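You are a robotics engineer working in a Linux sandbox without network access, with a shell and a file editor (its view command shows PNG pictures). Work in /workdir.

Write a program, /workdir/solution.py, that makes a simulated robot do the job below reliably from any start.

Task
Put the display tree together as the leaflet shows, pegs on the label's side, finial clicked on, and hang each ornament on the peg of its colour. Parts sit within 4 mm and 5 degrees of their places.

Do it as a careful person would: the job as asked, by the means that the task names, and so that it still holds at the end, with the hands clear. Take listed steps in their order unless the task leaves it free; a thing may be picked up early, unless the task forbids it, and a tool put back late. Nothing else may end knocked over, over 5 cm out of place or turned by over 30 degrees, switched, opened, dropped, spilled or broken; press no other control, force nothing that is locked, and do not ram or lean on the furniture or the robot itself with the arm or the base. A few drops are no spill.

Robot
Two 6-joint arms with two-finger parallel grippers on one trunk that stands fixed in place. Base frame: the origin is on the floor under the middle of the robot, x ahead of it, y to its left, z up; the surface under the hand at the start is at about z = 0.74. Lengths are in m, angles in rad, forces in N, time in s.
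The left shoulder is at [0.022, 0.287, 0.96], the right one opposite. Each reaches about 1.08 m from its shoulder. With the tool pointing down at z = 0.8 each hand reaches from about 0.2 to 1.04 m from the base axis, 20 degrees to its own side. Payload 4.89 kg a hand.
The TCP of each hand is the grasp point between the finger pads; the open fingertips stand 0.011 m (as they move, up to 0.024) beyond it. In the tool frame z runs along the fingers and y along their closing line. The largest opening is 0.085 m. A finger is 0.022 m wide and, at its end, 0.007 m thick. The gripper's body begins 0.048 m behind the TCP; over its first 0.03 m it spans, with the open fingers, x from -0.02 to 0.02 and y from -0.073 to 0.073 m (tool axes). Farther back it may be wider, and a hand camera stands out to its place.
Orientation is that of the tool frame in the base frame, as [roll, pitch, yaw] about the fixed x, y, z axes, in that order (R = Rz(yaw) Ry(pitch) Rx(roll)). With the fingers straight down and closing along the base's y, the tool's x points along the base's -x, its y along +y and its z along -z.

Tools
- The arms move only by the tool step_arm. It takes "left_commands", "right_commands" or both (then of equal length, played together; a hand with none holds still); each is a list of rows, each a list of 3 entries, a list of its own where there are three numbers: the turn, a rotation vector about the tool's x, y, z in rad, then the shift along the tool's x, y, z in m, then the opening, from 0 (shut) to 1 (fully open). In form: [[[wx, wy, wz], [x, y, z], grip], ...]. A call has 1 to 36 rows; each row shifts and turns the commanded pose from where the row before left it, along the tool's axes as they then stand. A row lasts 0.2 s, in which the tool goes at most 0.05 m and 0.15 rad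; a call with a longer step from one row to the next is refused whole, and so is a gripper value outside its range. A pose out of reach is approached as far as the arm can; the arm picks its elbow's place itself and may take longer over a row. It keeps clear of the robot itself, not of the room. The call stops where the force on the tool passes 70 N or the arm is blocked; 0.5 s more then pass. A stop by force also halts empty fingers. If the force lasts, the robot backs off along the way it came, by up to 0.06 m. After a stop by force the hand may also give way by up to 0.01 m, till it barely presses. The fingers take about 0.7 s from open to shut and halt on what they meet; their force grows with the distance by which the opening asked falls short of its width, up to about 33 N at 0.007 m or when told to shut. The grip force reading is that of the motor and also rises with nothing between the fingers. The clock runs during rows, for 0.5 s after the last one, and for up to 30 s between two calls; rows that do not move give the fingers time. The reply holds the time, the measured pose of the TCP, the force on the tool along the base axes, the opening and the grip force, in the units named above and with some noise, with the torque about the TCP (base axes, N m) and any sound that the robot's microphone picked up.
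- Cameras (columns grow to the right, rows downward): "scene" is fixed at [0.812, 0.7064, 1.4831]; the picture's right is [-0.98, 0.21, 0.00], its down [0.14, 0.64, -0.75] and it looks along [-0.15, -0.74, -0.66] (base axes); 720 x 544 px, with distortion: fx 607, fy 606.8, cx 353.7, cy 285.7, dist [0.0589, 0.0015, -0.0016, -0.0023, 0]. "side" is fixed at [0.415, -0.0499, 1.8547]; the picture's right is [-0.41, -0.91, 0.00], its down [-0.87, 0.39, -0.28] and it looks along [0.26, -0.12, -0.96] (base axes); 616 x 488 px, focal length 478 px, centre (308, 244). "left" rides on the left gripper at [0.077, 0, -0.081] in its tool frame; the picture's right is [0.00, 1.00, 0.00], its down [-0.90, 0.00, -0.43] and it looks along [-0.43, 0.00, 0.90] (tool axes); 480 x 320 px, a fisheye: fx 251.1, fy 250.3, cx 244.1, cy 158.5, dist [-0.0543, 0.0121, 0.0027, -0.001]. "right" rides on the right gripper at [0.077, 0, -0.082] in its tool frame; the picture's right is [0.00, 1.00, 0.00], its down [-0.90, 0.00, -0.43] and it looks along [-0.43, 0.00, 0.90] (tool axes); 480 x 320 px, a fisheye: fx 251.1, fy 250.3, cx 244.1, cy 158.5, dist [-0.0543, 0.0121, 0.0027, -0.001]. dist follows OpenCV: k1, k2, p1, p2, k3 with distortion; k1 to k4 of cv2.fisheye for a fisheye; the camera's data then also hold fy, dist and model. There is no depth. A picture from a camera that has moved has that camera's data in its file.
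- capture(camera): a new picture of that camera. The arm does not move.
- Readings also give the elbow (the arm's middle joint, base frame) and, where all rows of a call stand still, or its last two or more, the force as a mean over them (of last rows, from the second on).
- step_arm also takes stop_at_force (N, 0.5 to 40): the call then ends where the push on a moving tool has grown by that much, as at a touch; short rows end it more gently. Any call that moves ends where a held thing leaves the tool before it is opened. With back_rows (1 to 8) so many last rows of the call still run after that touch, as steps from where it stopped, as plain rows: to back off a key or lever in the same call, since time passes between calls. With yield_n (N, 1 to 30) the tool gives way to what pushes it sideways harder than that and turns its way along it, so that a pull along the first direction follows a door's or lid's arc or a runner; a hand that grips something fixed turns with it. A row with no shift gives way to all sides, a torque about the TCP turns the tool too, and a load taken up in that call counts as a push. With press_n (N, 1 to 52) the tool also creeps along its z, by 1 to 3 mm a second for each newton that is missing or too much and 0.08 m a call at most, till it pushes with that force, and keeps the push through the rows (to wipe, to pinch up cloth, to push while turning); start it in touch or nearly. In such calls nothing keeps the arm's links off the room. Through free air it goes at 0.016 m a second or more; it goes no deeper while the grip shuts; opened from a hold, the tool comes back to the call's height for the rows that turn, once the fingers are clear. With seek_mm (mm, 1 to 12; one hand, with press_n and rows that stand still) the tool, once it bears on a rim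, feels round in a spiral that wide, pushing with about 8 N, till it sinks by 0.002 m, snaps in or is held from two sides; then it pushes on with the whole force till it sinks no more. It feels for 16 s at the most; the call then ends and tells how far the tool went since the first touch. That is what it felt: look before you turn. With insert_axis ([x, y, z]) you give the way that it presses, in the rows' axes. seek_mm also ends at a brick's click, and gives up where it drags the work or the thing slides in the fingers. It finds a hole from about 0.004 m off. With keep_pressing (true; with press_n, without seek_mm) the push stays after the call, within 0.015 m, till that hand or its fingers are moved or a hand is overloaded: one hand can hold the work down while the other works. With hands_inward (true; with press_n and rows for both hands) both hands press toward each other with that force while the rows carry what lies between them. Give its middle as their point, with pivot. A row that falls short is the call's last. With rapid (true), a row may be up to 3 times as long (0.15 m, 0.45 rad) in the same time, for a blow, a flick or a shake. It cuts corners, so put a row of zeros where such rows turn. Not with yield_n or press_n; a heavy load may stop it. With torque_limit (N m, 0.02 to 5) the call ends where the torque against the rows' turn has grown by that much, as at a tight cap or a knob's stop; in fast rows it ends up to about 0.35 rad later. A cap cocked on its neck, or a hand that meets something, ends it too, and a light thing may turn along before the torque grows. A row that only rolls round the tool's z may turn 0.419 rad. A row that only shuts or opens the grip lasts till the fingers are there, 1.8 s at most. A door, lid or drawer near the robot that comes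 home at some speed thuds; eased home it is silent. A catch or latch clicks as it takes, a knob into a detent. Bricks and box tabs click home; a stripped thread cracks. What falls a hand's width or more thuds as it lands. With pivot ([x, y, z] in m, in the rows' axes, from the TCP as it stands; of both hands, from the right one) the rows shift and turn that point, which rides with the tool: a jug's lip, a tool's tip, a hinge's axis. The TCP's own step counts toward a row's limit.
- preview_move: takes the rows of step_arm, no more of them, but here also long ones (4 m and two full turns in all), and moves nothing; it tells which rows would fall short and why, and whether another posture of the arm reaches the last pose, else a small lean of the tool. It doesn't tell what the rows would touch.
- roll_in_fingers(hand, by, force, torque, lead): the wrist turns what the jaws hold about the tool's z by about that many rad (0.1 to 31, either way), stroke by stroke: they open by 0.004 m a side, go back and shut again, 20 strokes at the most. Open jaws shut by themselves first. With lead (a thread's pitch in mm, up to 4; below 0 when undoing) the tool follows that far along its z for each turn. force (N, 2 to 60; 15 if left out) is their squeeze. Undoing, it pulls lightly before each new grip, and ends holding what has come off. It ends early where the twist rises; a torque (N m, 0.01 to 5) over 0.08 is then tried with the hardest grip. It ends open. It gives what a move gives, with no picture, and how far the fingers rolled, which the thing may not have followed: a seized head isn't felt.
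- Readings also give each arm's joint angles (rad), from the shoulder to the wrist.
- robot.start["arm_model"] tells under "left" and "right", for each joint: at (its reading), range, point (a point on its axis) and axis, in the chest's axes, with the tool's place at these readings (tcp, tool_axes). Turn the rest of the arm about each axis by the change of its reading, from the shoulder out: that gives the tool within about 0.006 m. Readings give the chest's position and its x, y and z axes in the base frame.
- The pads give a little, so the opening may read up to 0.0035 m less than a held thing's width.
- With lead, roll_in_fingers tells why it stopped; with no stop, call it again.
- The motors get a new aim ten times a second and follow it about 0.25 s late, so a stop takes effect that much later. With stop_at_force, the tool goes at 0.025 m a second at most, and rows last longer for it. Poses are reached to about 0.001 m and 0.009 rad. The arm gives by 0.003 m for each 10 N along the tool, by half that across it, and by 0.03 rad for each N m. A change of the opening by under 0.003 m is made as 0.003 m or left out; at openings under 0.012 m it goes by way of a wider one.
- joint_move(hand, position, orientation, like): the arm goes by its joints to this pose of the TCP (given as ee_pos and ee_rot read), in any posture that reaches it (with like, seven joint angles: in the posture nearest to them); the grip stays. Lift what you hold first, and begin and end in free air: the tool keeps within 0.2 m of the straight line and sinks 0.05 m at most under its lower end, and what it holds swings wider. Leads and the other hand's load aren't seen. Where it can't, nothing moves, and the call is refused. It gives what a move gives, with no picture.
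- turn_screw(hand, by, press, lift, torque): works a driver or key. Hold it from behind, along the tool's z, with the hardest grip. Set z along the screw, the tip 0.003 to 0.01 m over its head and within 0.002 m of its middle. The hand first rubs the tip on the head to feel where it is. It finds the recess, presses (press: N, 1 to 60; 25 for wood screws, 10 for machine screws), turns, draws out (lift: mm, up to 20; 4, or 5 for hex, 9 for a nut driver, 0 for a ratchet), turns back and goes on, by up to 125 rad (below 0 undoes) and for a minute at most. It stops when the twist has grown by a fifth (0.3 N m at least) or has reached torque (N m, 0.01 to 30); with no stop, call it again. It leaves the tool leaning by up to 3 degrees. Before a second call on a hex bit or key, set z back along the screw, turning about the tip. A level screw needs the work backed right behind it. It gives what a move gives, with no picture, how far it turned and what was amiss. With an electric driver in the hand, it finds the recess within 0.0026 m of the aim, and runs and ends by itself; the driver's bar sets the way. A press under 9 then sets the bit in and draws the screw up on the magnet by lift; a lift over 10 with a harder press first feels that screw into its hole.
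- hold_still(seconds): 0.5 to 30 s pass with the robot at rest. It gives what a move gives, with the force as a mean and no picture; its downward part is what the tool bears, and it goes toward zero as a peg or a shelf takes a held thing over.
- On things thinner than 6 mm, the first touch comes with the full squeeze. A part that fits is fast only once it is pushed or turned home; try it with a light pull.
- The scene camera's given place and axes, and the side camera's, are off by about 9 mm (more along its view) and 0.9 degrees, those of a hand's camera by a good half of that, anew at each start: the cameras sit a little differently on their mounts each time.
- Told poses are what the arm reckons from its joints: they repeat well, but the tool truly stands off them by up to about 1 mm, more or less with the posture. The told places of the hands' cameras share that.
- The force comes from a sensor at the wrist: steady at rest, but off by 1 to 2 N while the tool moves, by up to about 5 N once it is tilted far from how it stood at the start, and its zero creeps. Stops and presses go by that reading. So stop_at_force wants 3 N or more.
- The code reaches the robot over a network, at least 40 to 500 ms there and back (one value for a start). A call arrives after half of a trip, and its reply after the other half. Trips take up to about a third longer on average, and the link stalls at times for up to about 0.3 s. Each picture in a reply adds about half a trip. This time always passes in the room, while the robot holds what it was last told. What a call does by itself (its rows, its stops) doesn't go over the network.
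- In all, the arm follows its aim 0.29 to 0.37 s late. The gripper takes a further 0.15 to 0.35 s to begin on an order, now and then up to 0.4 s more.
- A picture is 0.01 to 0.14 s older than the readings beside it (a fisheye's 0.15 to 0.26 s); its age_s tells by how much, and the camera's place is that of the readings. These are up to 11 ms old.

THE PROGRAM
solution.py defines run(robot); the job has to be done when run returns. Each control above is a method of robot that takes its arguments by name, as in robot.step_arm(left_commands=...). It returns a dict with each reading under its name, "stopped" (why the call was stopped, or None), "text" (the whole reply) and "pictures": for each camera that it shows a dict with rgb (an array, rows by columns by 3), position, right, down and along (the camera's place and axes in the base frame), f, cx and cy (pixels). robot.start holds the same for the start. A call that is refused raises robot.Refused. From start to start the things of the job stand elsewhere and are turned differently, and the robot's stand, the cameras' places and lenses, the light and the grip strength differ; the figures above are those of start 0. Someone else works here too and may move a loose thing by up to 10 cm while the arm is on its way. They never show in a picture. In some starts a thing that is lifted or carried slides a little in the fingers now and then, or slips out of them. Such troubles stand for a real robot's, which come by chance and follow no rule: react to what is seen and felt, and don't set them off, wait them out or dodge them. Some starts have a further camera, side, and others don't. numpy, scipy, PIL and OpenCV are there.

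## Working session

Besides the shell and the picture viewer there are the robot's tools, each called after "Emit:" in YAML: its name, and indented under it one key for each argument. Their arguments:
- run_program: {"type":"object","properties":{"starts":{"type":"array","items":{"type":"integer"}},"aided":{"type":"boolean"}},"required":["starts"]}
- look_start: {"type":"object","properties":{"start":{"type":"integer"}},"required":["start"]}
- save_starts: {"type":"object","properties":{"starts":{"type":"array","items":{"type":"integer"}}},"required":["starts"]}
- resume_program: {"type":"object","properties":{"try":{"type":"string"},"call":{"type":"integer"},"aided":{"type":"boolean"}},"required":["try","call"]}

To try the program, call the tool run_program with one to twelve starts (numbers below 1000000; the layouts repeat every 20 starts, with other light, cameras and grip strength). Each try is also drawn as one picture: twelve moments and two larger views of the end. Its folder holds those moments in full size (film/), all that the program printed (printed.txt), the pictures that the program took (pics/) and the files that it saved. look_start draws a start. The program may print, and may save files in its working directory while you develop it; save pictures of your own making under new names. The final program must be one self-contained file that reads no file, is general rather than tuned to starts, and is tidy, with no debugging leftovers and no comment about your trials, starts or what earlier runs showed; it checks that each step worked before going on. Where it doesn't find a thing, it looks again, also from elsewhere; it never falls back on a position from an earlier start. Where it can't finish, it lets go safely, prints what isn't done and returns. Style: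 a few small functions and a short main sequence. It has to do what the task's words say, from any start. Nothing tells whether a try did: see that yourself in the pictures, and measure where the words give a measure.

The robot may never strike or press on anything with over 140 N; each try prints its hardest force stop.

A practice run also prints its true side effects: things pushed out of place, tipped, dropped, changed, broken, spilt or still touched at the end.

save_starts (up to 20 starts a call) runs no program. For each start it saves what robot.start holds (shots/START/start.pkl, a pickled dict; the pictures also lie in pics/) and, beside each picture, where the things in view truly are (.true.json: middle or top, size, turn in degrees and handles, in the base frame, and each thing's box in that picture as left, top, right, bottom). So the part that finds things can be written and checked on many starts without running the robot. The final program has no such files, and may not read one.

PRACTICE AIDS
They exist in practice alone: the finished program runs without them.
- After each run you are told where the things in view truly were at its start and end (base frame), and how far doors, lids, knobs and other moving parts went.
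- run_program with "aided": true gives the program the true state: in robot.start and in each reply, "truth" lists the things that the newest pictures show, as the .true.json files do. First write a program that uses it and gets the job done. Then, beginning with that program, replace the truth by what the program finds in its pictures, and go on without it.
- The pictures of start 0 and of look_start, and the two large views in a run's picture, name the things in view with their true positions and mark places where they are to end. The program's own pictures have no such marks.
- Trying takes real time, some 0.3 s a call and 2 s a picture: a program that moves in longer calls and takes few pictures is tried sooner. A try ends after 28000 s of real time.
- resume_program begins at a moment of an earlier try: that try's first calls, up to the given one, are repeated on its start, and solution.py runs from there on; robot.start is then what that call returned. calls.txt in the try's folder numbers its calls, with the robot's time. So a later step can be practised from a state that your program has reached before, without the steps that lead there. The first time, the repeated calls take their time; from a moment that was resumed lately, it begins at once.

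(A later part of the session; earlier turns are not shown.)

```bash
cd /workdir && sed -n 331,800p src/p3.py
```

```text
    """Takes it for hanging; one that lies awkwardly is first turned round and laid in the clear."""
    take(hand, things, ornament, ornament_grasps())
    if not hangable(hand.hold):
        places = carry(things['ornament tray'].pose, slab((-120, -65, 5), (120, 65, 5)) * MM)
        lay_aside(hand, things, places, [turn(Z, degrees) for degrees in (180, 120, -120)])
        take(hand, things, ornament, [(G, drawback) for G, drawback in ornament_grasps() if hangable(inv(G))])


def clear_finial(hand, things, finial):
    """Lays the finial in the stick tray if it stands where the foot has to go."""
    if not in_tray(things['stick tray'], finial):
        take(hand, things, finial, FINIAL_GRASPS)
        places = carry(things['stick tray'].pose, slab((110, -90, 13), (135, 90, 13)) * MM)
        lay_aside(hand, things, places, [FINIAL_GRASPS[6][0] @ hand.hold])
        find(hand, finial)


def stand_mast(hand, things, mast):
    foot = things['foot']
    find_foot(hand, things)
    socket = mast_side(hand, [foot.pose])[0]
    take(hand, things, mast, [(MAST_GRASP, 0)])
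    hand.fly(shift(z=0.1) @ foot.pose @ socket @ inv(hand.hold), 0.95)
    view, held = hand.look(), hand.at @ hand.hold
    T, quality = refit([view], Thing('butt', butt_outline), held, (6, 0.5, 0.3, 0.2, 0.2, 0.2))
    need(quality > 0.3 and near(T, held, 3 * MM, 2), 'the mast has slid in the fingers')
    confirm([view], foot, FLAT)
    hand.move(shift(z=0.028) @ foot.pose @ socket @ inv(hand.hold))
    seat(hand, foot.pose @ socket, 10, 8 * MM)
    let_go(hand, 0.08)
    mast.mounted = True


def move_foot(hand, things, foot):
    """Slides and turns the foot to the work place, by the mast."""
    mast = things['mast']
    for _ in range(6):
        find_foot(hand, things)
        route = foot_route(things)
        if all(near(foot.pose, T, 0.025, 15) for T in route) and abs(heading(foot.pose)) < 9:
            return
        socket, route = mast_side(hand, route)
        hand.grip = 0.05 / OPEN
        hand.fly(foot.pose @ socket @ MAST_GRASP @ shift(z=-0.08), HIGH)
        confirm([hand.look()], foot, FLAT)
        need(hand.touch(foot.pose @ socket @ MAST_GRASP), 'something is in the way of the mast')
        hand.fingers(0)
        need(abs(hand.width - mast.width) < 3.5 * MM, 'the fingers missed the mast')
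        hold = inv(foot.pose) @ shift(z=2 * MM) @ hand.at
        hand.move(*[T @ hold for T in [foot.pose] + wobbled(route)], step=8 * MM)
        hand.settle(shift(z=-2 * MM) @ hand.aim)
        foot.pose = at_height(hand.at @ inv(hold), foot.pose[2, 3])
        mast.pose = foot.pose @ socket
        hand.fingers(0.05)
        hand.move(hand.aim @ shift(z=-0.08))
    raise Missed('the foot does not get to its place')


def on_mast(hand, things, height):
    """Sees from two sides how the mast stands. Returns the pose of a part at that height on it, turned like the foot."""
    foot, mast = things['foot'], things['mast']
    hand.grip = 1.
    views = [look_at(hand, carry(foot.pose, 0.18 * Z), 0.17, bearing, 20) for bearing in (0, -90)]
    confirm(views, foot, FLAT)
    leans = [foot.pose @ turn(X, a) @ turn(Y, b) @ UPRIGHT for a, b in itertools.product((-1.5, 0, 1.5), repeat=2)]
    mast.pose, quality = best_of(fit(views, mast, T, (0.5, 1.5, 1.5, 1, 0.7, 0.7)) for T in leans)
    need(quality > 0.3, 'the mast does not stand as it should')
    up = mast.pose[:3, 0]
    along = unit(np.cross(foot.pose[:3, 1], up))
    return pose(carry(mast.pose, height * X), np.column_stack([along, np.cross(up, along), up]))


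def mount_arm(hand, things, arm):
    if not arm.mounted:
        goal = on_mast(hand, things, ARM_TOPS[arm.name])
        over = goal @ shift(z=0.14 - ARM_TOPS[arm.name])
        take(hand, things, arm, [(ARM_GRASP, 0)])
        tool, lifted = over @ inv(hand.hold), at_height(hand.aim, 1.015)
        hand.go(lifted, hand.rolled(lifted[:3, 3], tool[:3, 2], hand.wrist(tool)[0]), shift(z=0.012) @ tool)
        check_hold(hand)
        hand.move(over @ inv(hand.hold))
        seat(hand, goal, 7, 10 * MM)
        let_go(hand)
        arm.pose, arm.mounted = goal, True
    confirm([hand.look()], arm, (3, 3, 2, 2, 3, 3))


def on_peg(root, depth, pitch, drop=0.):
    """An ornament's pose with its ring at that depth on a peg and its face turned up by pitch."""
    return root @ shift(0, -depth, -drop) @ turn(X, 5.2 - pitch) @ pose(axes=np.column_stack([Z, -X, -Y])) @ pose(-RING)


def askew(things, arm):
    return apart(things['foot'].pose, arm.pose)[1]


def inspect(hand, things, arm):
    """Sees from the front how the arm rocks on the mast and which ornaments hang on it."""
    level = pose(arm.pose[:3, 3], things['foot'].pose[:3, :3])
    hand.grip = 1.
    views = [look_at(hand, carry(level, -0.02 * Z), 0.24, heading(level) + 90, tilt) for tilt in (10, 40)]
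    confirm(views, things['foot'], FLAT)
    arm.pose = level
    confirm(views, arm, (2, 2, 1, 1, 3.5, 3))
    for colour, x in PEGS[arm.name].items():
        ornament = things[colour]
        T, score = spot(views[-1], ornament, on_peg(arm.pose @ peg(x), 0.015, 0, 3.5 * MM), 0.012, range(-8, 9, 4))
        if score > 0.12 or ornament.mounted:
            ornament.pose, ornament.mounted = T if score > 0.12 else at_height(T, TABLE + ornament.rest), score > 0.12


def thread(hand, arm, tool, at_peg):
    """Slides the held ring over a peg and lowers it on to it; `tool` gives the hand's pose for a depth on the peg."""
    for drop in np.array([2, 4, 0, -2]) * MM:
        confirm([check_hold(hand)], arm, (3, 3, 1, 0.2, 1, 1))
        before = tool(0.04, drop)
        hand.settle(before)
        hand.touch(tool(0.015, drop), 3, 2 * MM)
        try:
            confirm([check_hold(hand)], arm, (2, 2, 1, 0.2, 3, 3))
            x, y, z = carry(inv(arm.pose @ at_peg) @ hand.at @ hand.hold, RING) / MM
            need(np.hypot(x, z) < 7 and -24 < y < 0, 'the ring is beside its peg')
            return hand.touch(tool(0.015, drop + 2.5 * MM), 3, 1 * MM)
        except Missed:
            hand.move(before, before @ shift(z=-0.01), step=0.01)
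            confirm([hand.look()], arm, (2, 2, 1, 0.2, 3, 3))
    raise Missed('the ring does not go on its peg')


def hang(hand, things, ornament):
    arm = next(things[name] for name in PEGS if ornament.name in PEGS[name])
    at_peg = peg(PEGS[arm.name][ornament.name])

    def tool(depth, drop=0.):
        return on_peg(arm.pose @ at_peg, depth, pitch, drop) @ inv(hand.hold)

    if not ornament.mounted:
        take_ornament(hand, things, ornament)
        pitch = np.clip(22 + np.degrees(np.arcsin(hand.hold[2, 0])), 5, 40)
        stage = np.array([arm.pose[0, 3], arm.pose[1, 3] - 0.19, 0.84])
        hand.go(at_height(hand.aim, 0.84), hand.rolled(stage, hand.aim[:3, 2], hand.wrist(hand.aim)[0]),
                hand.rolled(stage, 0.3 * Y - Z, hand.wrist(tool(0.05))[0]), tool(0.05))
        thread(hand, arm, tool, at_peg)
        let_go(hand, 0.08)
        ornament.mounted = True
    inspect(hand, things, arm)
    need(ornament.mounted, 'the %s ornament does not hang' % ornament.name)


def square_arm(hand, things, arm):
    """Sets the arm level and in line with the foot if it has swung within its play; the grasp lies between two pegs."""
    grasp = shift(min(PEGS[arm.name].values()) * MM + 0.06) @ ARM_GRASP
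    if askew(things, arm) < 2.5:
        return
    hand.grip = (arm.width + GAPE) / OPEN
    hand.fly(shift(z=0.03) @ arm.pose @ grasp, HIGH)
    confirm([hand.look()], arm, (3, 3, 2, 1, 2, 2))
    need(hand.touch(arm.pose @ grasp), 'something is in the way of the %s' % arm.name)
    hand.fingers(0)
    hand.touch(pose(arm.pose[:3, 3], things['foot'].pose[:3, :3]) @ inv(arm.pose) @ hand.aim, 8, 1 * MM)
    hand.fingers(arm.width + GAPE)
    hand.move(shift(z=0.03) @ hand.aim)
    confirm([hand.look()], arm, (2, 2, 1, 1, 3, 3))
    need(askew(things, arm) < 2.5, 'the %s is askew' % arm.name)


def click_finial(hand, things, finial):
    arm = things['short arm']
    take(hand, things, finial, FINIAL_GRASPS)
    upright = pose(axes=(FINIAL_GRASPS[6][0] @ hand.hold)[:3, :3])

    def tool(height, beside=0.):
        return shift(0, beside, height) @ pose(arm.pose[:3, 3] + 0.0174 * Z) @ upright @ inv(hand.hold)

    hand.fly(tool(0.025, 0.04), 1.02)
    confirm([check_hold(hand)], arm, (3, 3, 1, 1, 1, 2))
    hand.move(tool(0.02), step=0.02)
    seat(hand, tool(0.004) @ hand.hold, 4, 4 * MM)
    hand.touch(tool(-0.008), 28, 1 * MM)
    clicked = any(sound in hand.reply['text'] for sound in ('snap', 'click'))
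    hand.touch(tool(0.008), 3, 1 * MM)
    need(clicked or apart(hand.at, tool(0))[0] < 4 * MM, 'the finial does not click')
    hand.touch(tool(-0.004), 3, 1 * MM)
    let_go(hand)
    finial.mounted = True


def look_over(hand, things, arm):
    """Looks at the arm once more and hangs up what it lacks."""
    inspect(hand, things, arm)
    for colour in PEGS[arm.name]:
        if not things[colour].mounted:
            hang(hand, things, things[colour])


def attempt(step, hand, other, things, *more):
    """Does a step with the other hand out of the way, afresh after each miss. Returns whether it worked."""
    for tries in range(6):
        try:
            park(other)
            if tries == 3 and things['mast'].mounted:
                with suppress(Missed):
                    find_foot(hand, things)
            step(hand, things, *more)
            return True
        except (Missed, hand.robot.Refused) as miss:
            print('Trying again:', miss)
            try:
                recover(hand, things)
            except (Missed, hand.robot.Refused):
                hand.held = None
                hand.fingers(OPEN)
    return False


def run(robot):
    left, right, things = Hand(robot, 'left'), Hand(robot, 'right'), make_things()
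    steps = [(survey, right), (survey, left), (clear_finial, left, 'finial'), (stand_mast, left, 'mast'), (move_foot, left, 'foot')]
    for arm, colours in PEGS.items():
        steps += [(mount_arm, left, arm)] + [(hang, right, colour) for colour in colours] + [(square_arm, left, arm)]
    steps += [(click_finial, left, 'finial')] + [(look_over, right, arm) for arm in PEGS]
    for step, hand, *names in steps:
        worked = attempt(step, hand, left if hand is right else right, things, *map(things.get, names))
        if not worked and step in (survey, stand_mast, move_foot, mount_arm):
            break
    with suppress(Missed):
        park(left)
        park(right)
    missing = [name for name in ('mast', *PEGS, *HUES, 'finial') if not things[name].mounted]
    print('Not on the tree: ' + ', '.join(missing) if missing else 'The tree is done.')
```

```bash
cd /workdir && cp -r src src_025 && ./build.sh src/p1.py src/p2.py src/p3.py && cat dev/st.py dev/ctx.sh dev/lg.sh dev/hooks.py dev/drops.py dev/drops_cfg.py; ls runs | tail -12
```

```text
1116 solution.py
import sys,glob,re
for run in sorted(sum([glob.glob('/workdir/runs/'+a+'*') for a in sys.argv[1:]],[])):
    out=[];cur=None
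    for l in open(run+'/log.txt'):
        if l.startswith('=='):
            w=l.split()[1:]; cur=[(w[0][:5] if w[0]!='hang' else w[1][:3])+('' if len(w)<3 else w[1][0]),0,[],1,0]; out.append(cur)
        elif 'force on the tool changed' in l: cur[1]+=1
        elif l.startswith('!!'): cur[2].append(l[3:].strip().replace('the ',''))
        elif ' fit ' in l:
            if 'TRUE' in l and ' q -' not in l: cur[3]=min(cur[3],float(re.search(r' q ([\d.]+)',l)[1]))
        if 'out of reach' in l or 'left the tool' in l or 'thud' in l: cur[4]+=1
        if 'left the tool' in l: cur[2].append('SLIPOUT')
    print(run.split('/')[-1],' '.join(f"{n}:t{t}"+(f' q{q:.2f}' if q<.4 else '')+(f' R{r}' if r else '')+(str(sorted(set(m)))+f'x{len(m)}' if m else '') for n,t,m,q,r in out if t or m or q<.4 or r))
#!/bin/bash
# ctx.sh RUN pattern before after [max matches]
grep -v '^ *spot' /workdir/runs/$1/log.txt | sed -e 's/stopped in row [0-9]* ([a-z]* hand): the force on the tool changed.*/TOUCH/' -e 's/^ *//' -e 's/\.0\b//g' -e 's/ z \[.*//' -e 's/[a-z]* hand out of reach, approached as far as the arm can/OOR/' | grep -m${5:-1} -B$3 -A$4 "$2" | cut -c1-${W:-200}; echo
#!/bin/bash
# lg.sh RUN from-pattern count
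sed -e 's/stopped in row [0-9]* ([a-z]* hand): the force on the tool changed.*/TOUCH/' -e 's/^ *//' -e 's/\.0\b//g' -e 's/ -0\b\([^.]\)/ 0\1/g' /workdir/runs/$1*/log.txt | grep -v '^spot' | awk -v p="$2" -v n="$3" -v k="${4:-1}" '$0 ~ p {c++} c>=k && m<n {print; m++}' | cut -c1-210


import pickle, time
LOG = open('log.txt', 'w')
TRUTH, COUNT = {}, [0]
def log(*a): print(*a, file=LOG, flush=True)
def fmt(T): return "[%.1f %.1f %.1f|%.1f %.1f %.1f]" % (*T[:3, 3]*1e3, *Rotation.from_matrix(T[:3, :3]).as_euler('ZYX', degrees=True))
def rel(A, B):
    v = untwist(inv(A)@B); return "(%.1f %.1f %.1f|%.1f %.1f %.1f)" % (*v[:3]*1e3, *np.degrees(v[3:]))
def true(name):
    key = {'foot': 'tree foot', 'mast': 'stepped mast', 'long arm': 'long peg arm', 'short arm': 'short peg arm', 'finial': 'gold finial'}.get(name, name if 'tray' in name or name == 'leaflet' else name+' ornament')
    t = TRUTH.get(key)
    return '' if t is None else 'TRUE %s yaw %s tilt %s z %s' % (t['centre'], t.get('yaw'), t.get('tilt'), t.get('foot_top_z'))
_move, _look, _fit, _spot, _step = Hand.move, Hand.look, fit, spot, [0]
def move(self, *goals, **kw):
    ok = _move(self, *goals, **kw); r = self.reply
    extra = [l[:150] for l in r['text'].split('\n') if not l.startswith(('left_', 'right_', 'chest', 'time', 'truth', 'stops so far')) and 'joints allow' not in l]
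    log('%5.0f %s' % (r['time'], self.name[0]), fmt(self.at), 'off', rel(goals[-1], self.at) if goals else '', 'F', self.force.tolist(), 'w %.1f' % (self.width*1e3), 'roll %.0f' % np.degrees(r[self.name+'_joint angles'][-1]), *extra)
    return ok
def picture(self):
    r = self.robot.capture(camera=self.name); TRUTH.clear(); TRUTH.update({t['name']: t for t in r.get('truth', [])})
    COUNT[0] += 1; p = dict(r['pictures'][self.name]); p['n'] = COUNT[0]
    pickle.dump(dict(picture=p, tool=self.at, width=self.width, camera=self.camera, truth=dict(TRUTH), hand=self.name), open('v%03d.pkl' % COUNT[0], 'wb'))
    return p
FITS, QUIET, _refit = [], [], refit
def refit(views, thing, T, doubt):
    QUIET.append(1); P, q = _refit(views, thing, T, doubt); QUIET.pop()
    return noted(views, thing, T, doubt, P, q)
def fit(views, thing, T, doubt, *x): return noted(views, thing, T, doubt, *_fit(views, thing, T, doubt, *x))
def noted(views, thing, T, doubt, P, q):
    if thing.name != 'fingers' and not QUIET:
        n = views[-1].lens['n']; FITS.append((n, thing.name, T, P, q, doubt)); pickle.dump(FITS, open('fits.pkl', 'wb'))
        log('      fit v%d' % n, thing.name, fmt(P), 'moved', rel(T, P), 'q %.2f' % q, true(thing.name) if n == COUNT[0] else '')
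    return P, q
def spot(view, thing, T, *a, **k):
    P, s = _spot(view, thing, T, *a, **k)
    if s > 0.1 or abs(T[2, 2]) < .5: log(('      spot v%d' if T[2, 2] > .5 else '      hung v%d') % view.lens['n'], thing.name, fmt(P), 's %.2f' % s)
    return P, s
Hand.move, Hand.picture = move, picture
_attempt, _need = attempt, need
def attempt(step, hand, other, things, *more):
    log('==', step.__name__, *[t.name for t in more]); ok = _attempt(step, hand, other, things, *more)
    pickle.dump({k: t.pose for k, t in things.items()}, open('poses_%s.pkl' % step.__name__, 'wb')); return ok
def need(condition, complaint):
    if not condition: log('!!', complaint)
    _need(condition, complaint)
_label = label_shows
def label_shows(view, T):
    m, e = (np.median(sample(view.rgb, view.pixels(carry(T, slab(*box, 2) * MM))[None])) for box in (((-45, -60, -20), (45, -60, -10)), ((62, -60, -20), (72, -60, -10))))
    log('      label ratio %.2f' % (m/e), fmt(T), true('foot')); return _label(view, T)
_search = search
def search(views, thing, poses, doubt):
    QUIET.append(1); P, q = _search(views, thing, poses, doubt); QUIET.pop()
    return noted(views, thing, poses[0], doubt, P, q)


_go, _take, LIFTS = Hand.go, take, {}
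def take(hand, things, thing, grasps):
    hand.rng = getattr(hand, 'rng', None) or np.random.default_rng(int(abs(hand.robot.start['left_ee_pos'][0]) * 1e4) + int(hand.robot.start['pictures']['left']['rgb'].sum()) + hand.side)
    hand.drop = None
    _take(hand, things, thing, grasps)
    LIFTS[thing.name] = LIFTS.get(thing.name, 0) + 1
    if LIFTS[thing.name] == 1 and hand.rng.random() < DROPS.get(thing.name, DROPS['other']): hand.drop = hand.rng.uniform(.1, .95)
def go(self, *goals):
    if getattr(self, 'drop', None) and self.held:
        way = self.way(self.aim, *goals); k = int(self.drop * len(way)); self.drop = None
        self.move(*way[:k + 1]); log('!! DROP', self.held.name, fmt(self.at @ self.hold)); print('DROP', self.held.name, fmt(self.at @ self.hold))
        self.fingers(self.width + .008); self.grip = 0.
        raise Missed('dropped')
    _go(self, *goals)
Hand.go = go
DROPS = {'other': .35, 'mast': .5, 'long arm': .5, 'short arm': .5, 'finial': .5}
024_start53
024_start54
024_start56
024_start59
025_start25
025_start61
025_start62
025_start63
025_start64
025_start67
025_start68
025_start71
```

Emit:
run_program:
  starts: [100,101,102,103]

```text
start 100: the program ran to its end; ended at 977 s after 340 calls; force stops 0; side effects: none; picture: runs/026_start100/film.png
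truly, at the start (base frame, m): tree foot middle [0.868, -0.092, 0.755], turned 81.0 degrees; stepped mast middle [0.724, 0.211, 0.755], turned -92.0 degrees; red ornament middle [0.613, -0.365, 0.749], turned -90.0 degrees; orange ornament middle [0.801, -0.369, 0.748], turned 97.0 degrees; yellow ornament middle [0.613, -0.284, 0.749], turned -86.0 degrees; green ornament middle [0.725, -0.208, 0.749], turned -127.0 degrees; long peg arm middle [0.639, 0.185, 0.753], turned -92.0 degrees; blue ornament middle [0.613, -0.205, 0.749], turned -91.0 degrees; purple ornament middle [0.613, -0.444, 0.749], turned -86.0 degrees; pink ornament middle [0.71, -0.406, 0.749], turned -94.0 degrees; short peg arm middle [0.565, 0.187, 0.753], turned -92.0 degrees; gold finial middle [0.729, -0.049, 0.756], turned -126.0 degrees; stick tray middle [0.643, 0.185, 0.744], turned -92.0 degrees; ornament tray middle [0.665, -0.325, 0.744], turned -90.0 degrees
truly, at the end (base frame, m): tree foot middle [0.759, -0.07, 0.755], turned 2.0 degrees; stepped mast middle [0.759, -0.071, 0.86], turned 2.0 degrees; red ornament middle [0.632, -0.104, 0.834], turned 10.0 degrees; orange ornament middle [0.718, -0.101, 0.834], turned 8.0 degrees; yellow ornament middle [0.804, -0.097, 0.834], turned -3.0 degrees; green ornament middle [0.89, -0.094, 0.833], turned 5.0 degrees; long peg arm middle [0.76, -0.087, 0.861], turned 2.0 degrees; blue ornament middle [0.674, -0.103, 0.923], turned -1.0 degrees; purple ornament middle [0.76, -0.097, 0.923], turned 3.0 degrees; pink ornament middle [0.847, -0.095, 0.923], turned 9.0 degrees; short peg arm middle [0.76, -0.086, 0.951], turned 2.0 degrees; gold finial middle [0.759, -0.071, 0.975], turned -126.0 degrees; fabric paint caddy middle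 [0.575, 0.52, 0.753], turned -90.0 degrees
The tree is done.

start 101: the program ran to its end; ended at 846 s after 326 calls; force stops 0; side effects: none; picture: runs/026_start101/film.png
truly, at the start (base frame, m): tree foot middle [0.846, 0.052, 0.755], turned -96.0 degrees; stepped mast middle [0.7, 0.253, 0.755], turned -90.0 degrees; red ornament middle [0.546, -0.387, 0.749], turned -86.0 degrees; orange ornament middle [0.749, -0.198, 0.744], turned -5.0 degrees; yellow ornament middle [0.539, -0.307, 0.749], turned -82.0 degrees; green ornament middle [0.63, -0.227, 0.749], turned 136.0 degrees; long peg arm middle [0.617, 0.225, 0.753], turned -90.0 degrees; blue ornament middle [0.533, -0.228, 0.749], turned -87.0 degrees; purple ornament middle [0.552, -0.466, 0.749], turned -82.0 degrees; pink ornament middle [0.766, -0.403, 0.744], turned -105.0 degrees; short peg arm middle [0.543, 0.225, 0.753], turned -90.0 degrees; gold finial middle [0.7, 0.095, 0.761], turned 90.0 degrees; stick tray middle [0.62, 0.225, 0.744], turned -90.0 degrees; ornament tray middle [0.595, -0.343, 0.744], turned -86.0 degrees; yellow fabric paint middle [0.61, 0.45, 0.779], turned -60.0 degrees; pink fabric paint middle [0.61, 0.515, 0.779], turned -75.0 degrees
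truly, at the end (base frame, m): tree foot middle [0.708, -0.032, 0.755], turned 5.0 degrees; stepped mast middle [0.708, -0.032, 0.86], turned -175.0 degrees; red ornament middle [0.582, -0.072, 0.833], turned 14.0 degrees; orange ornament middle [0.668, -0.064, 0.833], turned 5.0 degrees; yellow ornament middle [0.753, -0.055, 0.834], turned 13.0 degrees; green ornament middle [0.839, -0.049, 0.834], turned 5.0 degrees; long peg arm middle [0.709, -0.048, 0.861], turned 5.0 degrees; blue ornament middle [0.625, -0.068, 0.923], turned -8.0 degrees; purple ornament middle [0.71, -0.059, 0.923], turned 7.0 degrees; pink ornament middle [0.796, -0.051, 0.923], turned 18.0 degrees; short peg arm middle [0.709, -0.048, 0.951], turned 5.0 degrees; gold finial middle [0.708, -0.032, 0.975], turned 90.0 degrees; fabric paint caddy middle [0.525, 0.52, 0.753], turned -90.0 degrees; yellow fabric paint middle [0.61, 0.45, 0.779], turned -60.0 degrees; pink fabric paint middle [0.61, 0.515, 0.779], turned -75.0 degrees; ornament tray middle [0.595, -0.343, 0.744], turned -86.0 degrees
The tree is done.

start 102: the program ran to its end; ended at 903 s after 371 calls; force stops 0; side effects: none; picture: runs/026_start102/film.png
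truly, at the start (base frame, m): tree foot middle [0.804, -0.042, 0.755], turned 10.0 degrees; stepped mast middle [0.696, 0.252, 0.755], turned -88.0 degrees; red ornament middle [0.56, -0.355, 0.749], turned -90.0 degrees; orange ornament middle [0.744, -0.278, 0.748], turned 141.0 degrees; yellow ornament middle [0.56, -0.274, 0.749], turned -86.0 degrees; green ornament middle [0.657, -0.235, 0.749], turned -92.0 degrees; long peg arm middle [0.614, 0.221, 0.753], turned -88.0 degrees; blue ornament middle [0.559, -0.195, 0.749], turned -91.0 degrees; purple ornament middle [0.56, -0.434, 0.749], turned -86.0 degrees; pink ornament middle [0.661, -0.456, 0.75], turned -147.0 degrees; short peg arm middle [0.54, 0.219, 0.753], turned -88.0 degrees; gold finial middle [0.66, -0.111, 0.756], turned -98.0 degrees; stick tray middle [0.617, 0.221, 0.744], turned -88.0 degrees; ornament tray middle [0.612, -0.315, 0.744], turned -90.0 degrees; yellow fabric paint middle [0.61, 0.45, 0.779], turned -60.0 degrees; pink fabric paint middle [0.61, 0.515, 0.779], turned -75.0 degrees
truly, at the end (base frame, m): tree foot middle [0.76, -0.033, 0.755], turned 0.0 degrees; stepped mast middle [0.76, -0.034, 0.86], turned -180.0 degrees; red ornament middle [0.631, -0.063, 0.833], turned 9.0 degrees; orange ornament middle [0.717, -0.064, 0.834], turned -6.0 degrees; yellow ornament middle [0.803, -0.062, 0.834], turned 0.0 degrees; green ornament middle [0.889, -0.062, 0.834], turned 0.0 degrees; long peg arm middle [0.76, -0.05, 0.861], turned 0.0 degrees; blue ornament middle [0.674, -0.063, 0.923], turned -11.0 degrees; purple ornament middle [0.76, -0.06, 0.923], turned 2.0 degrees; pink ornament middle [0.846, -0.061, 0.923], turned 2.0 degrees; short peg arm middle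 [0.76, -0.05, 0.951], turned 0.0 degrees; gold finial middle [0.76, -0.034, 0.975], turned -99.0 degrees; fabric paint caddy middle [0.525, 0.52, 0.753], turned -90.0 degrees; yellow fabric paint middle [0.61, 0.45, 0.779], turned -60.0 degrees; pink fabric paint middle [0.61, 0.515, 0.779], turned -75.0 degrees
Trying again: the green is no longer there
The tree is done.

start 103: the program ran to its end; ended at 881 s after 353 calls; force stops 0; side effects: none; picture: runs/026_start103/film.png
truly, at the start (base frame, m): tree foot middle [0.866, -0.091, 0.755], turned 81.0 degrees; stepped mast middle [0.75, 0.253, 0.755], turned -90.0 degrees; red ornament middle [0.574, -0.378, 0.749], turned -90.0 degrees; orange ornament middle [0.807, -0.403, 0.744], turned 161.0 degrees; yellow ornament middle [0.574, -0.297, 0.749], turned -86.0 degrees; green ornament middle [0.679, -0.247, 0.749], turned 97.0 degrees; long peg arm middle [0.667, 0.225, 0.753], turned -90.0 degrees; blue ornament middle [0.574, -0.218, 0.749], turned -91.0 degrees; purple ornament middle [0.573, -0.457, 0.749], turned -87.0 degrees; pink ornament middle [0.695, -0.449, 0.749], turned -178.0 degrees; short peg arm middle [0.593, 0.225, 0.753], turned -90.0 degrees; gold finial middle [0.731, -0.062, 0.756], turned -27.0 degrees; stick tray middle [0.67, 0.225, 0.744], turned -90.0 degrees; ornament tray middle [0.626, -0.338, 0.744], turned -90.0 degrees; yellow fabric paint middle [0.66, 0.45, 0.779], turned -60.0 degrees
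truly, at the end (base frame, m): tree foot middle [0.768, -0.033, 0.755], turned 1.0 degrees; stepped mast middle [0.768, -0.033, 0.86], turned 1.0 degrees; red ornament middle [0.639, -0.063, 0.834], turned 17.0 degrees; orange ornament middle [0.725, -0.061, 0.834], turned 10.0 degrees; yellow ornament middle [0.811, -0.059, 0.834], turned 0.0 degrees; green ornament middle [0.897, -0.057, 0.834], turned 1.0 degrees; long peg arm middle [0.768, -0.048, 0.861], turned 1.0 degrees; blue ornament middle [0.682, -0.063, 0.923], turned -6.0 degrees; purple ornament middle [0.768, -0.06, 0.923], turned 7.0 degrees; pink ornament middle [0.854, -0.059, 0.923], turned 5.0 degrees; short peg arm middle [0.768, -0.049, 0.951], turned 1.0 degrees; gold finial middle [0.768, -0.033, 0.975], turned -27.0 degrees; fabric paint caddy middle [0.575, 0.52, 0.753], turned -90.0 degrees
The tree is done.
```

View /workdir/runs/026_start100/film.png

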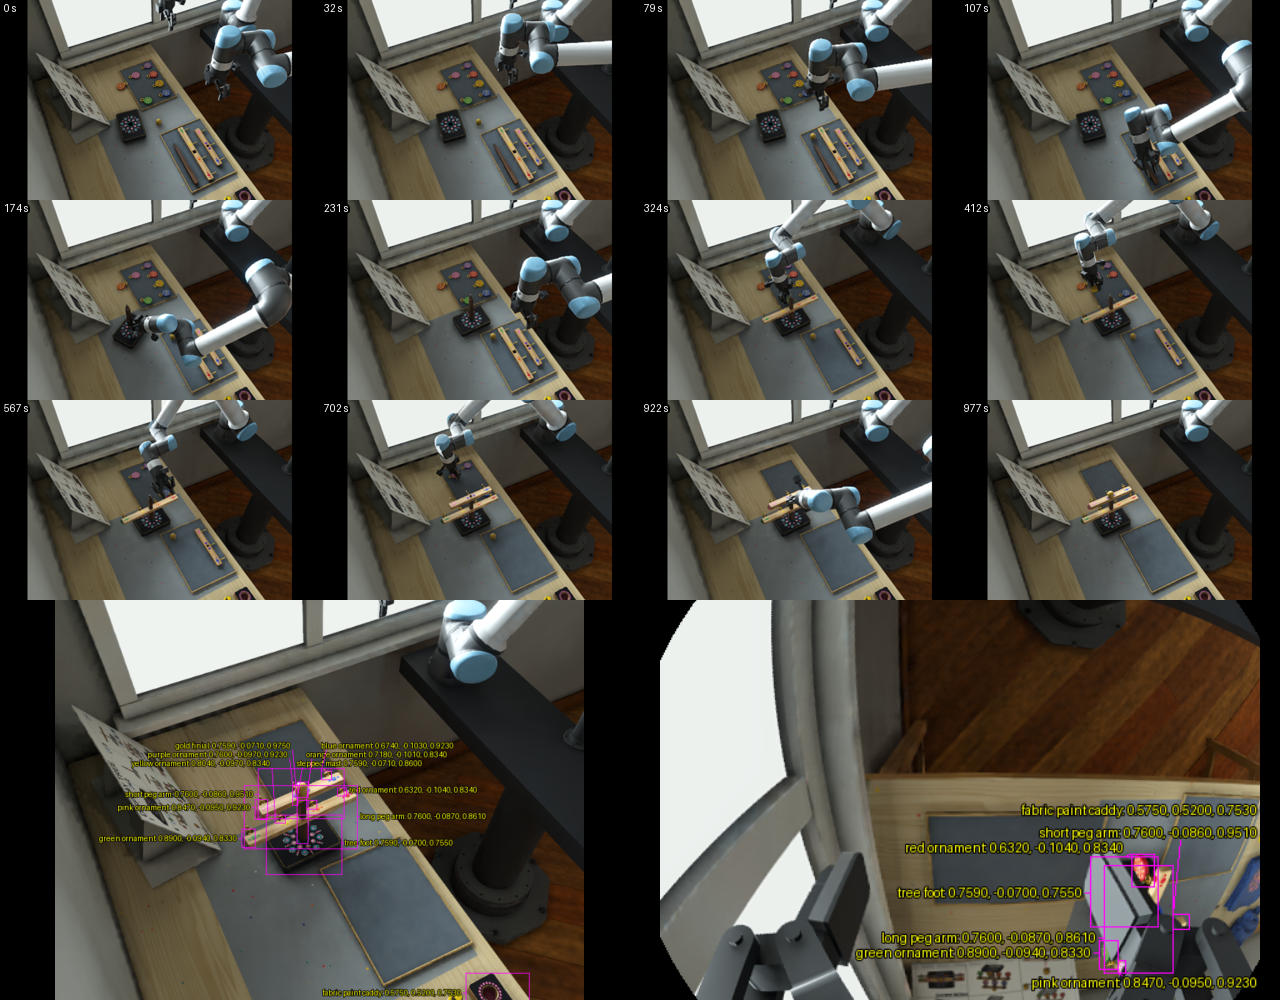

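```bash
cd /workdir && python3 dev/st.py 025 && dev/ctx.sh 025_start25 "fingers missed the green" 14 3 2
```

```text
025_start25 clear:t1['DROP finial [784.6 -59.1 798.6|-0.2 -0.1 -0.0]']x1 stand:t2 R1['DROP mast [812.8 180.5 935.1|-86.8 -2.0 4.8]']x1 move_:t0 R1 mountl:t1 q0.20 gre:t1 R4['DROP green [805.2 -404.9 795.4|18.9 12.6 33.9]', 'fingers missed green']x3 mounts:t1 q0.14 click:t0 q0.29['finial is no longer there']x6
025_start61 stand:t3 mountl:t3 q0.25 R1['DROP long arm [646.1 256.3 990.4|56.1 50.2 -54.3]']x1 gre:t0 q0.27['long arm is no longer there']x4 red:t0 q0.35 mounts:t1 q0.01['short arm is no longer there']x1 pur:t1 blu:t1['DROP blue [707.7 -214.1 823.3|-74.9 -1.8 -9.6]']x1 click:t0 q0.33 R6['DROP finial [700.4 93.9 973.5|-0.0 -0.0 -0.0]', 'finial is out of reach']x6
025_start62 clear:t1 stand:t1 q0.24 R1['DROP mast [798.3 -20.4 991.7|-66.3 -80.2 72.1]', 'mast is no longer there']x6
025_start63 clear:t0['DROP finial [733.9 103.4 798.2|-0.1 0.1 0.2]']x1 stand:t1 mountl:t1 q0.19 R1['DROP long arm [698.2 256.4 991.0|51.9 48.5 -54.6]']x1 gre:t0 q0.39 red:t0['DROP red [780.7 -219.1 824.4|88.6 -13.0 0.3]']x1 mounts:t0 q0.16 R5['DROP short arm [611.2 248.2 985.5|134.2 79.3 -2.7]', 'short arm is out of reach']x6
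025_start64 clear:t0['DROP finial [781.6 16.7 798.4|0.0 -0.0 0.2]']x1 stand:t1 R2['DROP mast [820.2 123.9 946.0|-88.1 -16.8 0.3]']x1 move_:t0 R1 mountl:t0 q0.19 R4['DROP long arm [755.8 201.6 995.2|35.1 29.1 -46.5]', 'long arm is no longer there', 'long arm is out of reach']x6
025_start67 clear:t1 q0.01 R1['DROP finial [685.0 53.4 776.5|-0.0 0.0 -0.0]', 'SLIPOUT', 'finial is no longer there', 'left hand did not get through']x4 stand:t1['DROP mast [737.0 134.5 943.5|-80.5 -11.7 22.4]']x1 mountl:t1 q0.25 ora:t0 q0.32['DROP orange [655.5 -262.4 825.5|-35.8 -1.2 -2.7]']x1 red:t0 q0.36 mounts:t1 q0.17 pur:t1 q0.33 click:t2
025_start68 stand:t1 mountl:t1 q0.17 R1['SLIPOUT', 'left hand did not get through']x2 gre:t0 R2['right hand did not get through']x1 mounts:t1 q0.13 R1['DROP short arm [546.4 168.7 999.6|27.1 12.0 -29.8]']x1 pin:t1 R5['right hand did not get through']x2 pur:t1['DROP purple [721.8 -364.4 823.5|11.2 2.2 5.9]']x1 click:t2
025_start71 stand:t0 R6['DROP mast [780.0 63.4 973.5|-71.6 -45.7 52.0]', 'mast is out of reach']x6
fit v39 long arm [773.1 -102.1 869.5|0.2 0.3 1] moved (-0 0.1 0.2|0.9 0.8 -0.1) q 0.76 TRUE [0.773, -0.117, 0.861] yaw 0 tilt 0
== hang green
405 l [380.1 419.7 1130.2|-180 0 179.9] off (-0.1 -0.3 -0.2|-0.1 0 -0) F [0.2, -0.6, 0] w 44.4 roll -25
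409 r [853.6 -427.7 1049.6|-179.9 0 179.6] off (0.5 1 0.4|-0.4 0 -0.1) F [-0.7, 0.2, 0.1] w 85.1 roll -10
fit v40 green [854.9 -447.6 751.7|-78.4 -0 -0] moved (0 -1.7 -0.3|-0 -0 1.6) q 0.82 TRUE [0.858, -0.457, 0.744] yaw -168 tilt 0
fit v40 orange [761 -345.5 752.2|158 -0 -0] moved (-0.6 0.2 0.2|-0 -0 -2) q 0.68 TRUE [0.752, -0.343, 0.749] yaw 66 tilt 0
fit v40 pink [859.9 -273.1 752|-151.6 -0 -0] moved (-0.5 -0.1 -0|-0 -0 -1.6) q 0.65 TRUE [0.852, -0.278, 0.748] yaw 118 tilt 6
416 r [851.4 -446.2 1043.5|58.6 12.5 -170.9] off (-105.4 -11.5 -200.4|-6.1 7.3 -45.3) F [-0.2, 0.1, -0.6] w 77.3 roll 114 OOR: row 7 (row 7: joint 3 at its end (1 is at the shoulder); short by 0.002 m
419 r [868.6 -454.3 817.6|11.6 23.8 -179.9] off (0.5 -0.2 -0.2|0.1 0.2 -0) F [-0.2, 0.1, 0.5] w 77.3 roll 161
fit v41 green [854.1 -448.2 746.1|-78.4 -0.4 0] moved (0.5 -0.9 -2.9|0 -0.4 0) q 0.77 TRUE [0.858, -0.457, 0.744] yaw -168 tilt 0
423 r [868.1 -454.3 769|11.4 24 179.6] off (1.1 -0.7 0.3|0.1 -0 0) F [-0.3, -0.2, 0.5] w 77.3 roll 161
fit v42 green [853.5 -448.1 747.5|-78.3 -0 -0.1] moved (-0.3 -0.7 1.4|-0.1 0.4 0) q 0.72 TRUE [0.858, -0.457, 0.744] yaw -168 tilt 0
425 r [867.7 -454.4 757|11.6 23.8 -180] off (0.6 -0.4 -1.3|0.1 0.3 0.1) F [-0.3, -0.1, 4.5] w 77.7 roll 161
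428 r [870.1 -450.8 765.6|11.5 23.6 179.2] off  F [3.2, 8, 19.1] w 47.9 roll 161
!! the fingers missed the green
430 r [870.1 -450.8 765.6|11.5 23.6 179.2] off  F [3.5, 8.1, 18.9] w 47.9 roll 161
433 r [870.1 -450.3 765.5|11.6 23.5 178.8] off  F [-0.2, -0.3, 0.6] w 47.9 roll 161
434 r [877.9 -452.3 803.2|11.6 23.5 180] off (3.7 3.2 20.1|0.7 0.1 -0.1) F [-0.3, 0.3, 0.8] w 47.9 roll 161 OOR: row 2 (row 2: joint 3 at its end (1 is at the shoulder); short by 0.01 m and 0 rad)
442 r [853.5 -428.6 1050.2|179.9 0.1 179.9] off (-0 0.1 -0.2|-0.1 -0.1 0.1) F [-0.4, 0.3, 0.1] w 85.1 roll -10
fit v43 green [849.6 -455.9 751.9|-70.5 -0 -0] moved (0.7 1 -0.1|-0 -0 -0.5) q 0.81 TRUE [0.854, -0.466, 0.744] yaw -163 tilt 0
fit v43 orange [761.4 -345.7 752.2|158.5 -0 -0] moved (-0.5 0 0.2|-0 -0 -1.5) q 0.63 TRUE [0.752, -0.343, 0.749] yaw 66 tilt 0
fit v43 pink [859.8 -273.1 751.8|-152.2 -0 -0] moved (0.1 -0.1 -0.2|-0 -0 -2.2) q 0.65 TRUE [0.852, -0.278, 0.748] yaw 118 tilt 6
448 r [856.3 -448.6 1043.5|79.8 8.4 -168.1] off (-94.5 -14.1 -205.2|-6.1 8 -59) F [0.1, 0, 0.5] w 77.3 roll 93 OOR: row 2 (row 2: joint 3 at its end (1 is at the shoulder); short by 0.003 m and 0.07 r
451 r [864 -460.6 817.1|19.2 24 179.9] off (0.6 -0.3 0.3|0 0 0.3) F [-0.7, 0.1, 0.5] w 77.3 roll 154
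fit v44 green [849 -457 746.6|-72.3 -0.3 -0] moved (0.8 -0.9 -2.4|-0 -0.3 -1.8) q 0.74 TRUE [0.854, -0.466, 0.744] yaw -163 tilt 0
455 r [863.2 -462.7 770.3|17.7 24.1 180] off (0.2 0.3 -0.1|0.2 -0.1 -0.1) F [-0.3, -0.5, 0.7] w 77.3 roll 155
fit v45 green [848.2 -457 747.5|-72.8 -0.1 0.1] moved (-0.2 -0.8 0.9|0.1 0.2 -0.5) q 0.72 TRUE [0.854, -0.466, 0.744] yaw -163 tilt 0
457 r [862.1 -462.5 757.3|17.2 24.1 -180] off (-0.4 -0.2 -1.1|0.1 -0.2 -0) F [-0.6, -0.5, 2.7] w 77.3 roll 155
460 r [864.4 -459.8 765.8|16.9 23.6 179.3] off  F [2, 6, 17.1] w 47.9 roll 156
!! the fingers missed the green
461 r [864.4 -459.8 765.8|17 23.6 179.3] off  F [2, 6.6, 17.5] w 47.9 roll 156
465 r [864.3 -458.9 765.7|17.2 23.5 179.2] off  F [-0.1, 0, 0.8] w 47.6 roll 156
466 r [874.4 -459.7 814.2|17 23.7 180] off (1.4 3.1 9.3|0.6 -0.1 -0.1) F [-0.3, 0.5, -0.3] w 47.6 roll 156
```

```bash
cd /workdir && dev/ctx.sh 025_start68 "did not get through" 5 3 4
```

```text
132 l [600 166.1 786.7|-89.7 -45.1 179.7] off (-0.1 -0 -0.9|0.1 -0.1 -0.3) F [-1.1, 0, 1] w 38.5 roll 82
fit v19 long arm [600.1 138.4 760.8|-90.1 -0.2 -0] moved (-0 0.2 0.1|0 0 0.1) q 0.94 TRUE [0.585, 0.139, 0.753] yaw -90 tilt 0
134 l [599.8 166.2 771.6|-89.7 -45.1 179.7] off (-0.2 0.4 -0.9|0 -0.1 -0.3) F [-0.5, -0.2, 1.1] w 38.5 roll 82
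136 l [599.8 166.2 771.6|-89.7 -45.1 179.7] off  F [-1, -0.1, 1.8] w 28 roll 82
138 l [600.3 166.1 811.9|-89.7 -45.1 179.7] off (0 -0.1 -1|0 -0.1 -0.3) F [-0.4, -0.2, 1] w 0 roll 82 stopped in row 4 (left hand): the held thing left the tool; the commanded pose is now the measured
!! the left hand did not get through
139 l [600.4 166.2 811.6|-89.7 -45.1 179.7] off  F [-0.6, 0.2, 0.7] w 0 roll 82
142 l [600.4 166.2 811.6|-89.7 -45.1 179.7] off  F [-0.6, 0.1, 0.6] w 44.7 roll 82
144 l [600.4 187.6 862.9|-89.7 -45.1 179.7] off (-0.3 -0.1 -0.1|-0 -0 -0) F [-1, -0.1, 0.9] w 44.7 roll 79
--
278 r [919.3 -166 836|67.8 -65.3 -154] off (0.4 1.9 -0.3|-0.2 0.2 0) F [0.9, 0.2, 2.4] w 47.5 roll 70
280 r [919.3 -166 836|67.8 -65.3 -154] off  F [0.8, 0.3, 2.6] w 63.5 roll 70
282 r [927 -240.1 866.2|67.8 -65.3 -154] off (0.1 1.4 -0.7|-0.2 0.2 0) F [0.8, -0.1, 2.4] w 63.5 roll 61
285 r [919.8 -238.4 990.1|77.3 -65.7 -162.1] off (67.2 -131.9 -24.9|83.6 -9.8 -155) F [0.9, 0.2, 3] w 85.3 roll 58 OOR: row 1 (row 1: joint 3 at its end (1 is at the shoulder); short by 0.002 m and 0.
288 r [863.6 -213.1 984.4|-4.4 -26.3 -132.8] off (40.8 -76.9 -14.4|49 -6.4 -91.7) F [0, 0.9, 1.1] w 85.3 roll 175 OOR: row 10 (row 10: joint 6 at its end (1 is at the shoulder); short by 0.004 m and 0
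!! the right hand did not get through
289 r [863.7 -213.1 984.4|-4.3 -26.3 -132.9] off  F [0.1, 0.5, 1.3] w 85.3 roll 175
291 r [863.7 -213.1 984.4|-4.3 -26.3 -132.9] off  F [0.2, 0.6, 1.2] w 85.3 roll 175
304 r [784.4 -173.4 977.4|-87.6 9.7 179.8] off (-0.6 0.4 -0|-0.2 0.3 0.2) F [0.4, -0.2, -0.7] w 85.3 roll -87
--
651 r [741.1 -466.8 763.4|176 29.9 179.2] off (-1.1 -0.9 1|-0.1 0.2 -0.4) F [-0.7, 0.2, -0.7] w 58.5 roll -12
653 r [741 -466.4 764.4|176.1 30 179.5] off  F [-0.7, 0.4, 1.7] w 47.5 roll -12
655 r [740.9 -466.6 803.9|176.1 30 179.4] off (-1.1 -0.8 0.5|0.1 -0 -0.5) F [-0.3, 0.5, -1.2] w 47.5 roll -12
664 r [875.7 -206.1 928.8|62.8 -41.2 -141.7] off (-9.6 -2.1 2.4|-1.5 -1.6 -1.3) F [0.3, -0.3, 2] w 47.5 roll 82 OOR: row 5 (row 5: joint 3 at its end (1 is at the shoulder); short by 0.01 m and 0.035 
664 r [876.4 -205.1 930.9|62 -41.6 -141.1] off (-7.3 -2.5 1.8|-1.4 -0.9 -1) F [0.9, -0.4, 1.4] w 47.5 roll 82 OOR: row 1 (row 1: joint 3 at its end (1 is at the shoulder); short by 0.009 m and 0.035 r
!! the right hand did not get through
666 r [876.1 -205 930.7|62.1 -41.5 -141.2] off  F [0.8, -0.7, 1.4] w 47.5 roll 82
673 r [740.8 -466.4 779.3|175.6 29.9 179] off (0.2 -0.6 -0|-0 0.1 -0.1) F [-0.9, 0.7, -1] w 47.5 roll -12
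675 r [740.8 -466.2 764.6|175.6 29.9 179.1] off (-3.9 -0.2 -7.2|0.1 0.1 -0.1) F [-0.4, 0.8, -0.7] w 47.5 roll -12 TOUCH
--
720 r [877.4 -164.3 926.6|48.3 -50.1 -129.5] off (-0 -0.5 1|-0.4 0 -0.3) F [1.3, -0.1, 1.6] w 48 roll 78
722 r [877.8 -164.4 926.9|48 -50 -128.9] off  F [1.2, -0.2, 1.9] w 64.5 roll 78
723 r [886.9 -199.7 943|47.6 -49.9 -129.1] off (-0.4 -1.3 40.8|-0.5 0.3 0.1) F [0.1, 0, 2.1] w 64.5 roll 76 OOR: row 2 (row 2: joint 3 at its end (1 is at the shoulder); short by 0.041 m and 0 rad)
726 r [880.8 -198.6 970.2|51 -51.6 -131.8] off (44.3 -96 91.2|70.6 -31.6 -144.1) F [0.8, -0.2, 2.2] w 85.3 roll 73 OOR: row 1 (row 1: joint 3 at its end (1 is at the shoulder); short by 0.004 m and 0.
728 r [841.2 -191.1 1010|-4 -12.7 -130] off (28.3 -56.8 53.6|42 -19.2 -86.3) F [0.2, 0.1, 0.9] w 85.3 roll 176 OOR: row 9 (row 9: joint 6 at its end (1 is at the shoulder); short by 0.004 m and 0.07 r
!! the right hand did not get through
730 r [841.3 -191 1009.7|-3.9 -12.7 -130] off  F [0.2, 0.4, 0.8] w 85.3 roll 175
732 r [841.3 -191 1009.7|-3.9 -12.7 -130] off  F [0.3, 0.1, 0.8] w 85.3 roll 175
744 r [783.5 -174.4 1067.1|-87.2 9.8 -179.9] off (-0.6 0.1 0.7|0.1 0.2 -0.2) F [0.4, -0.6, -1.3] w 85.3 roll -87
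```

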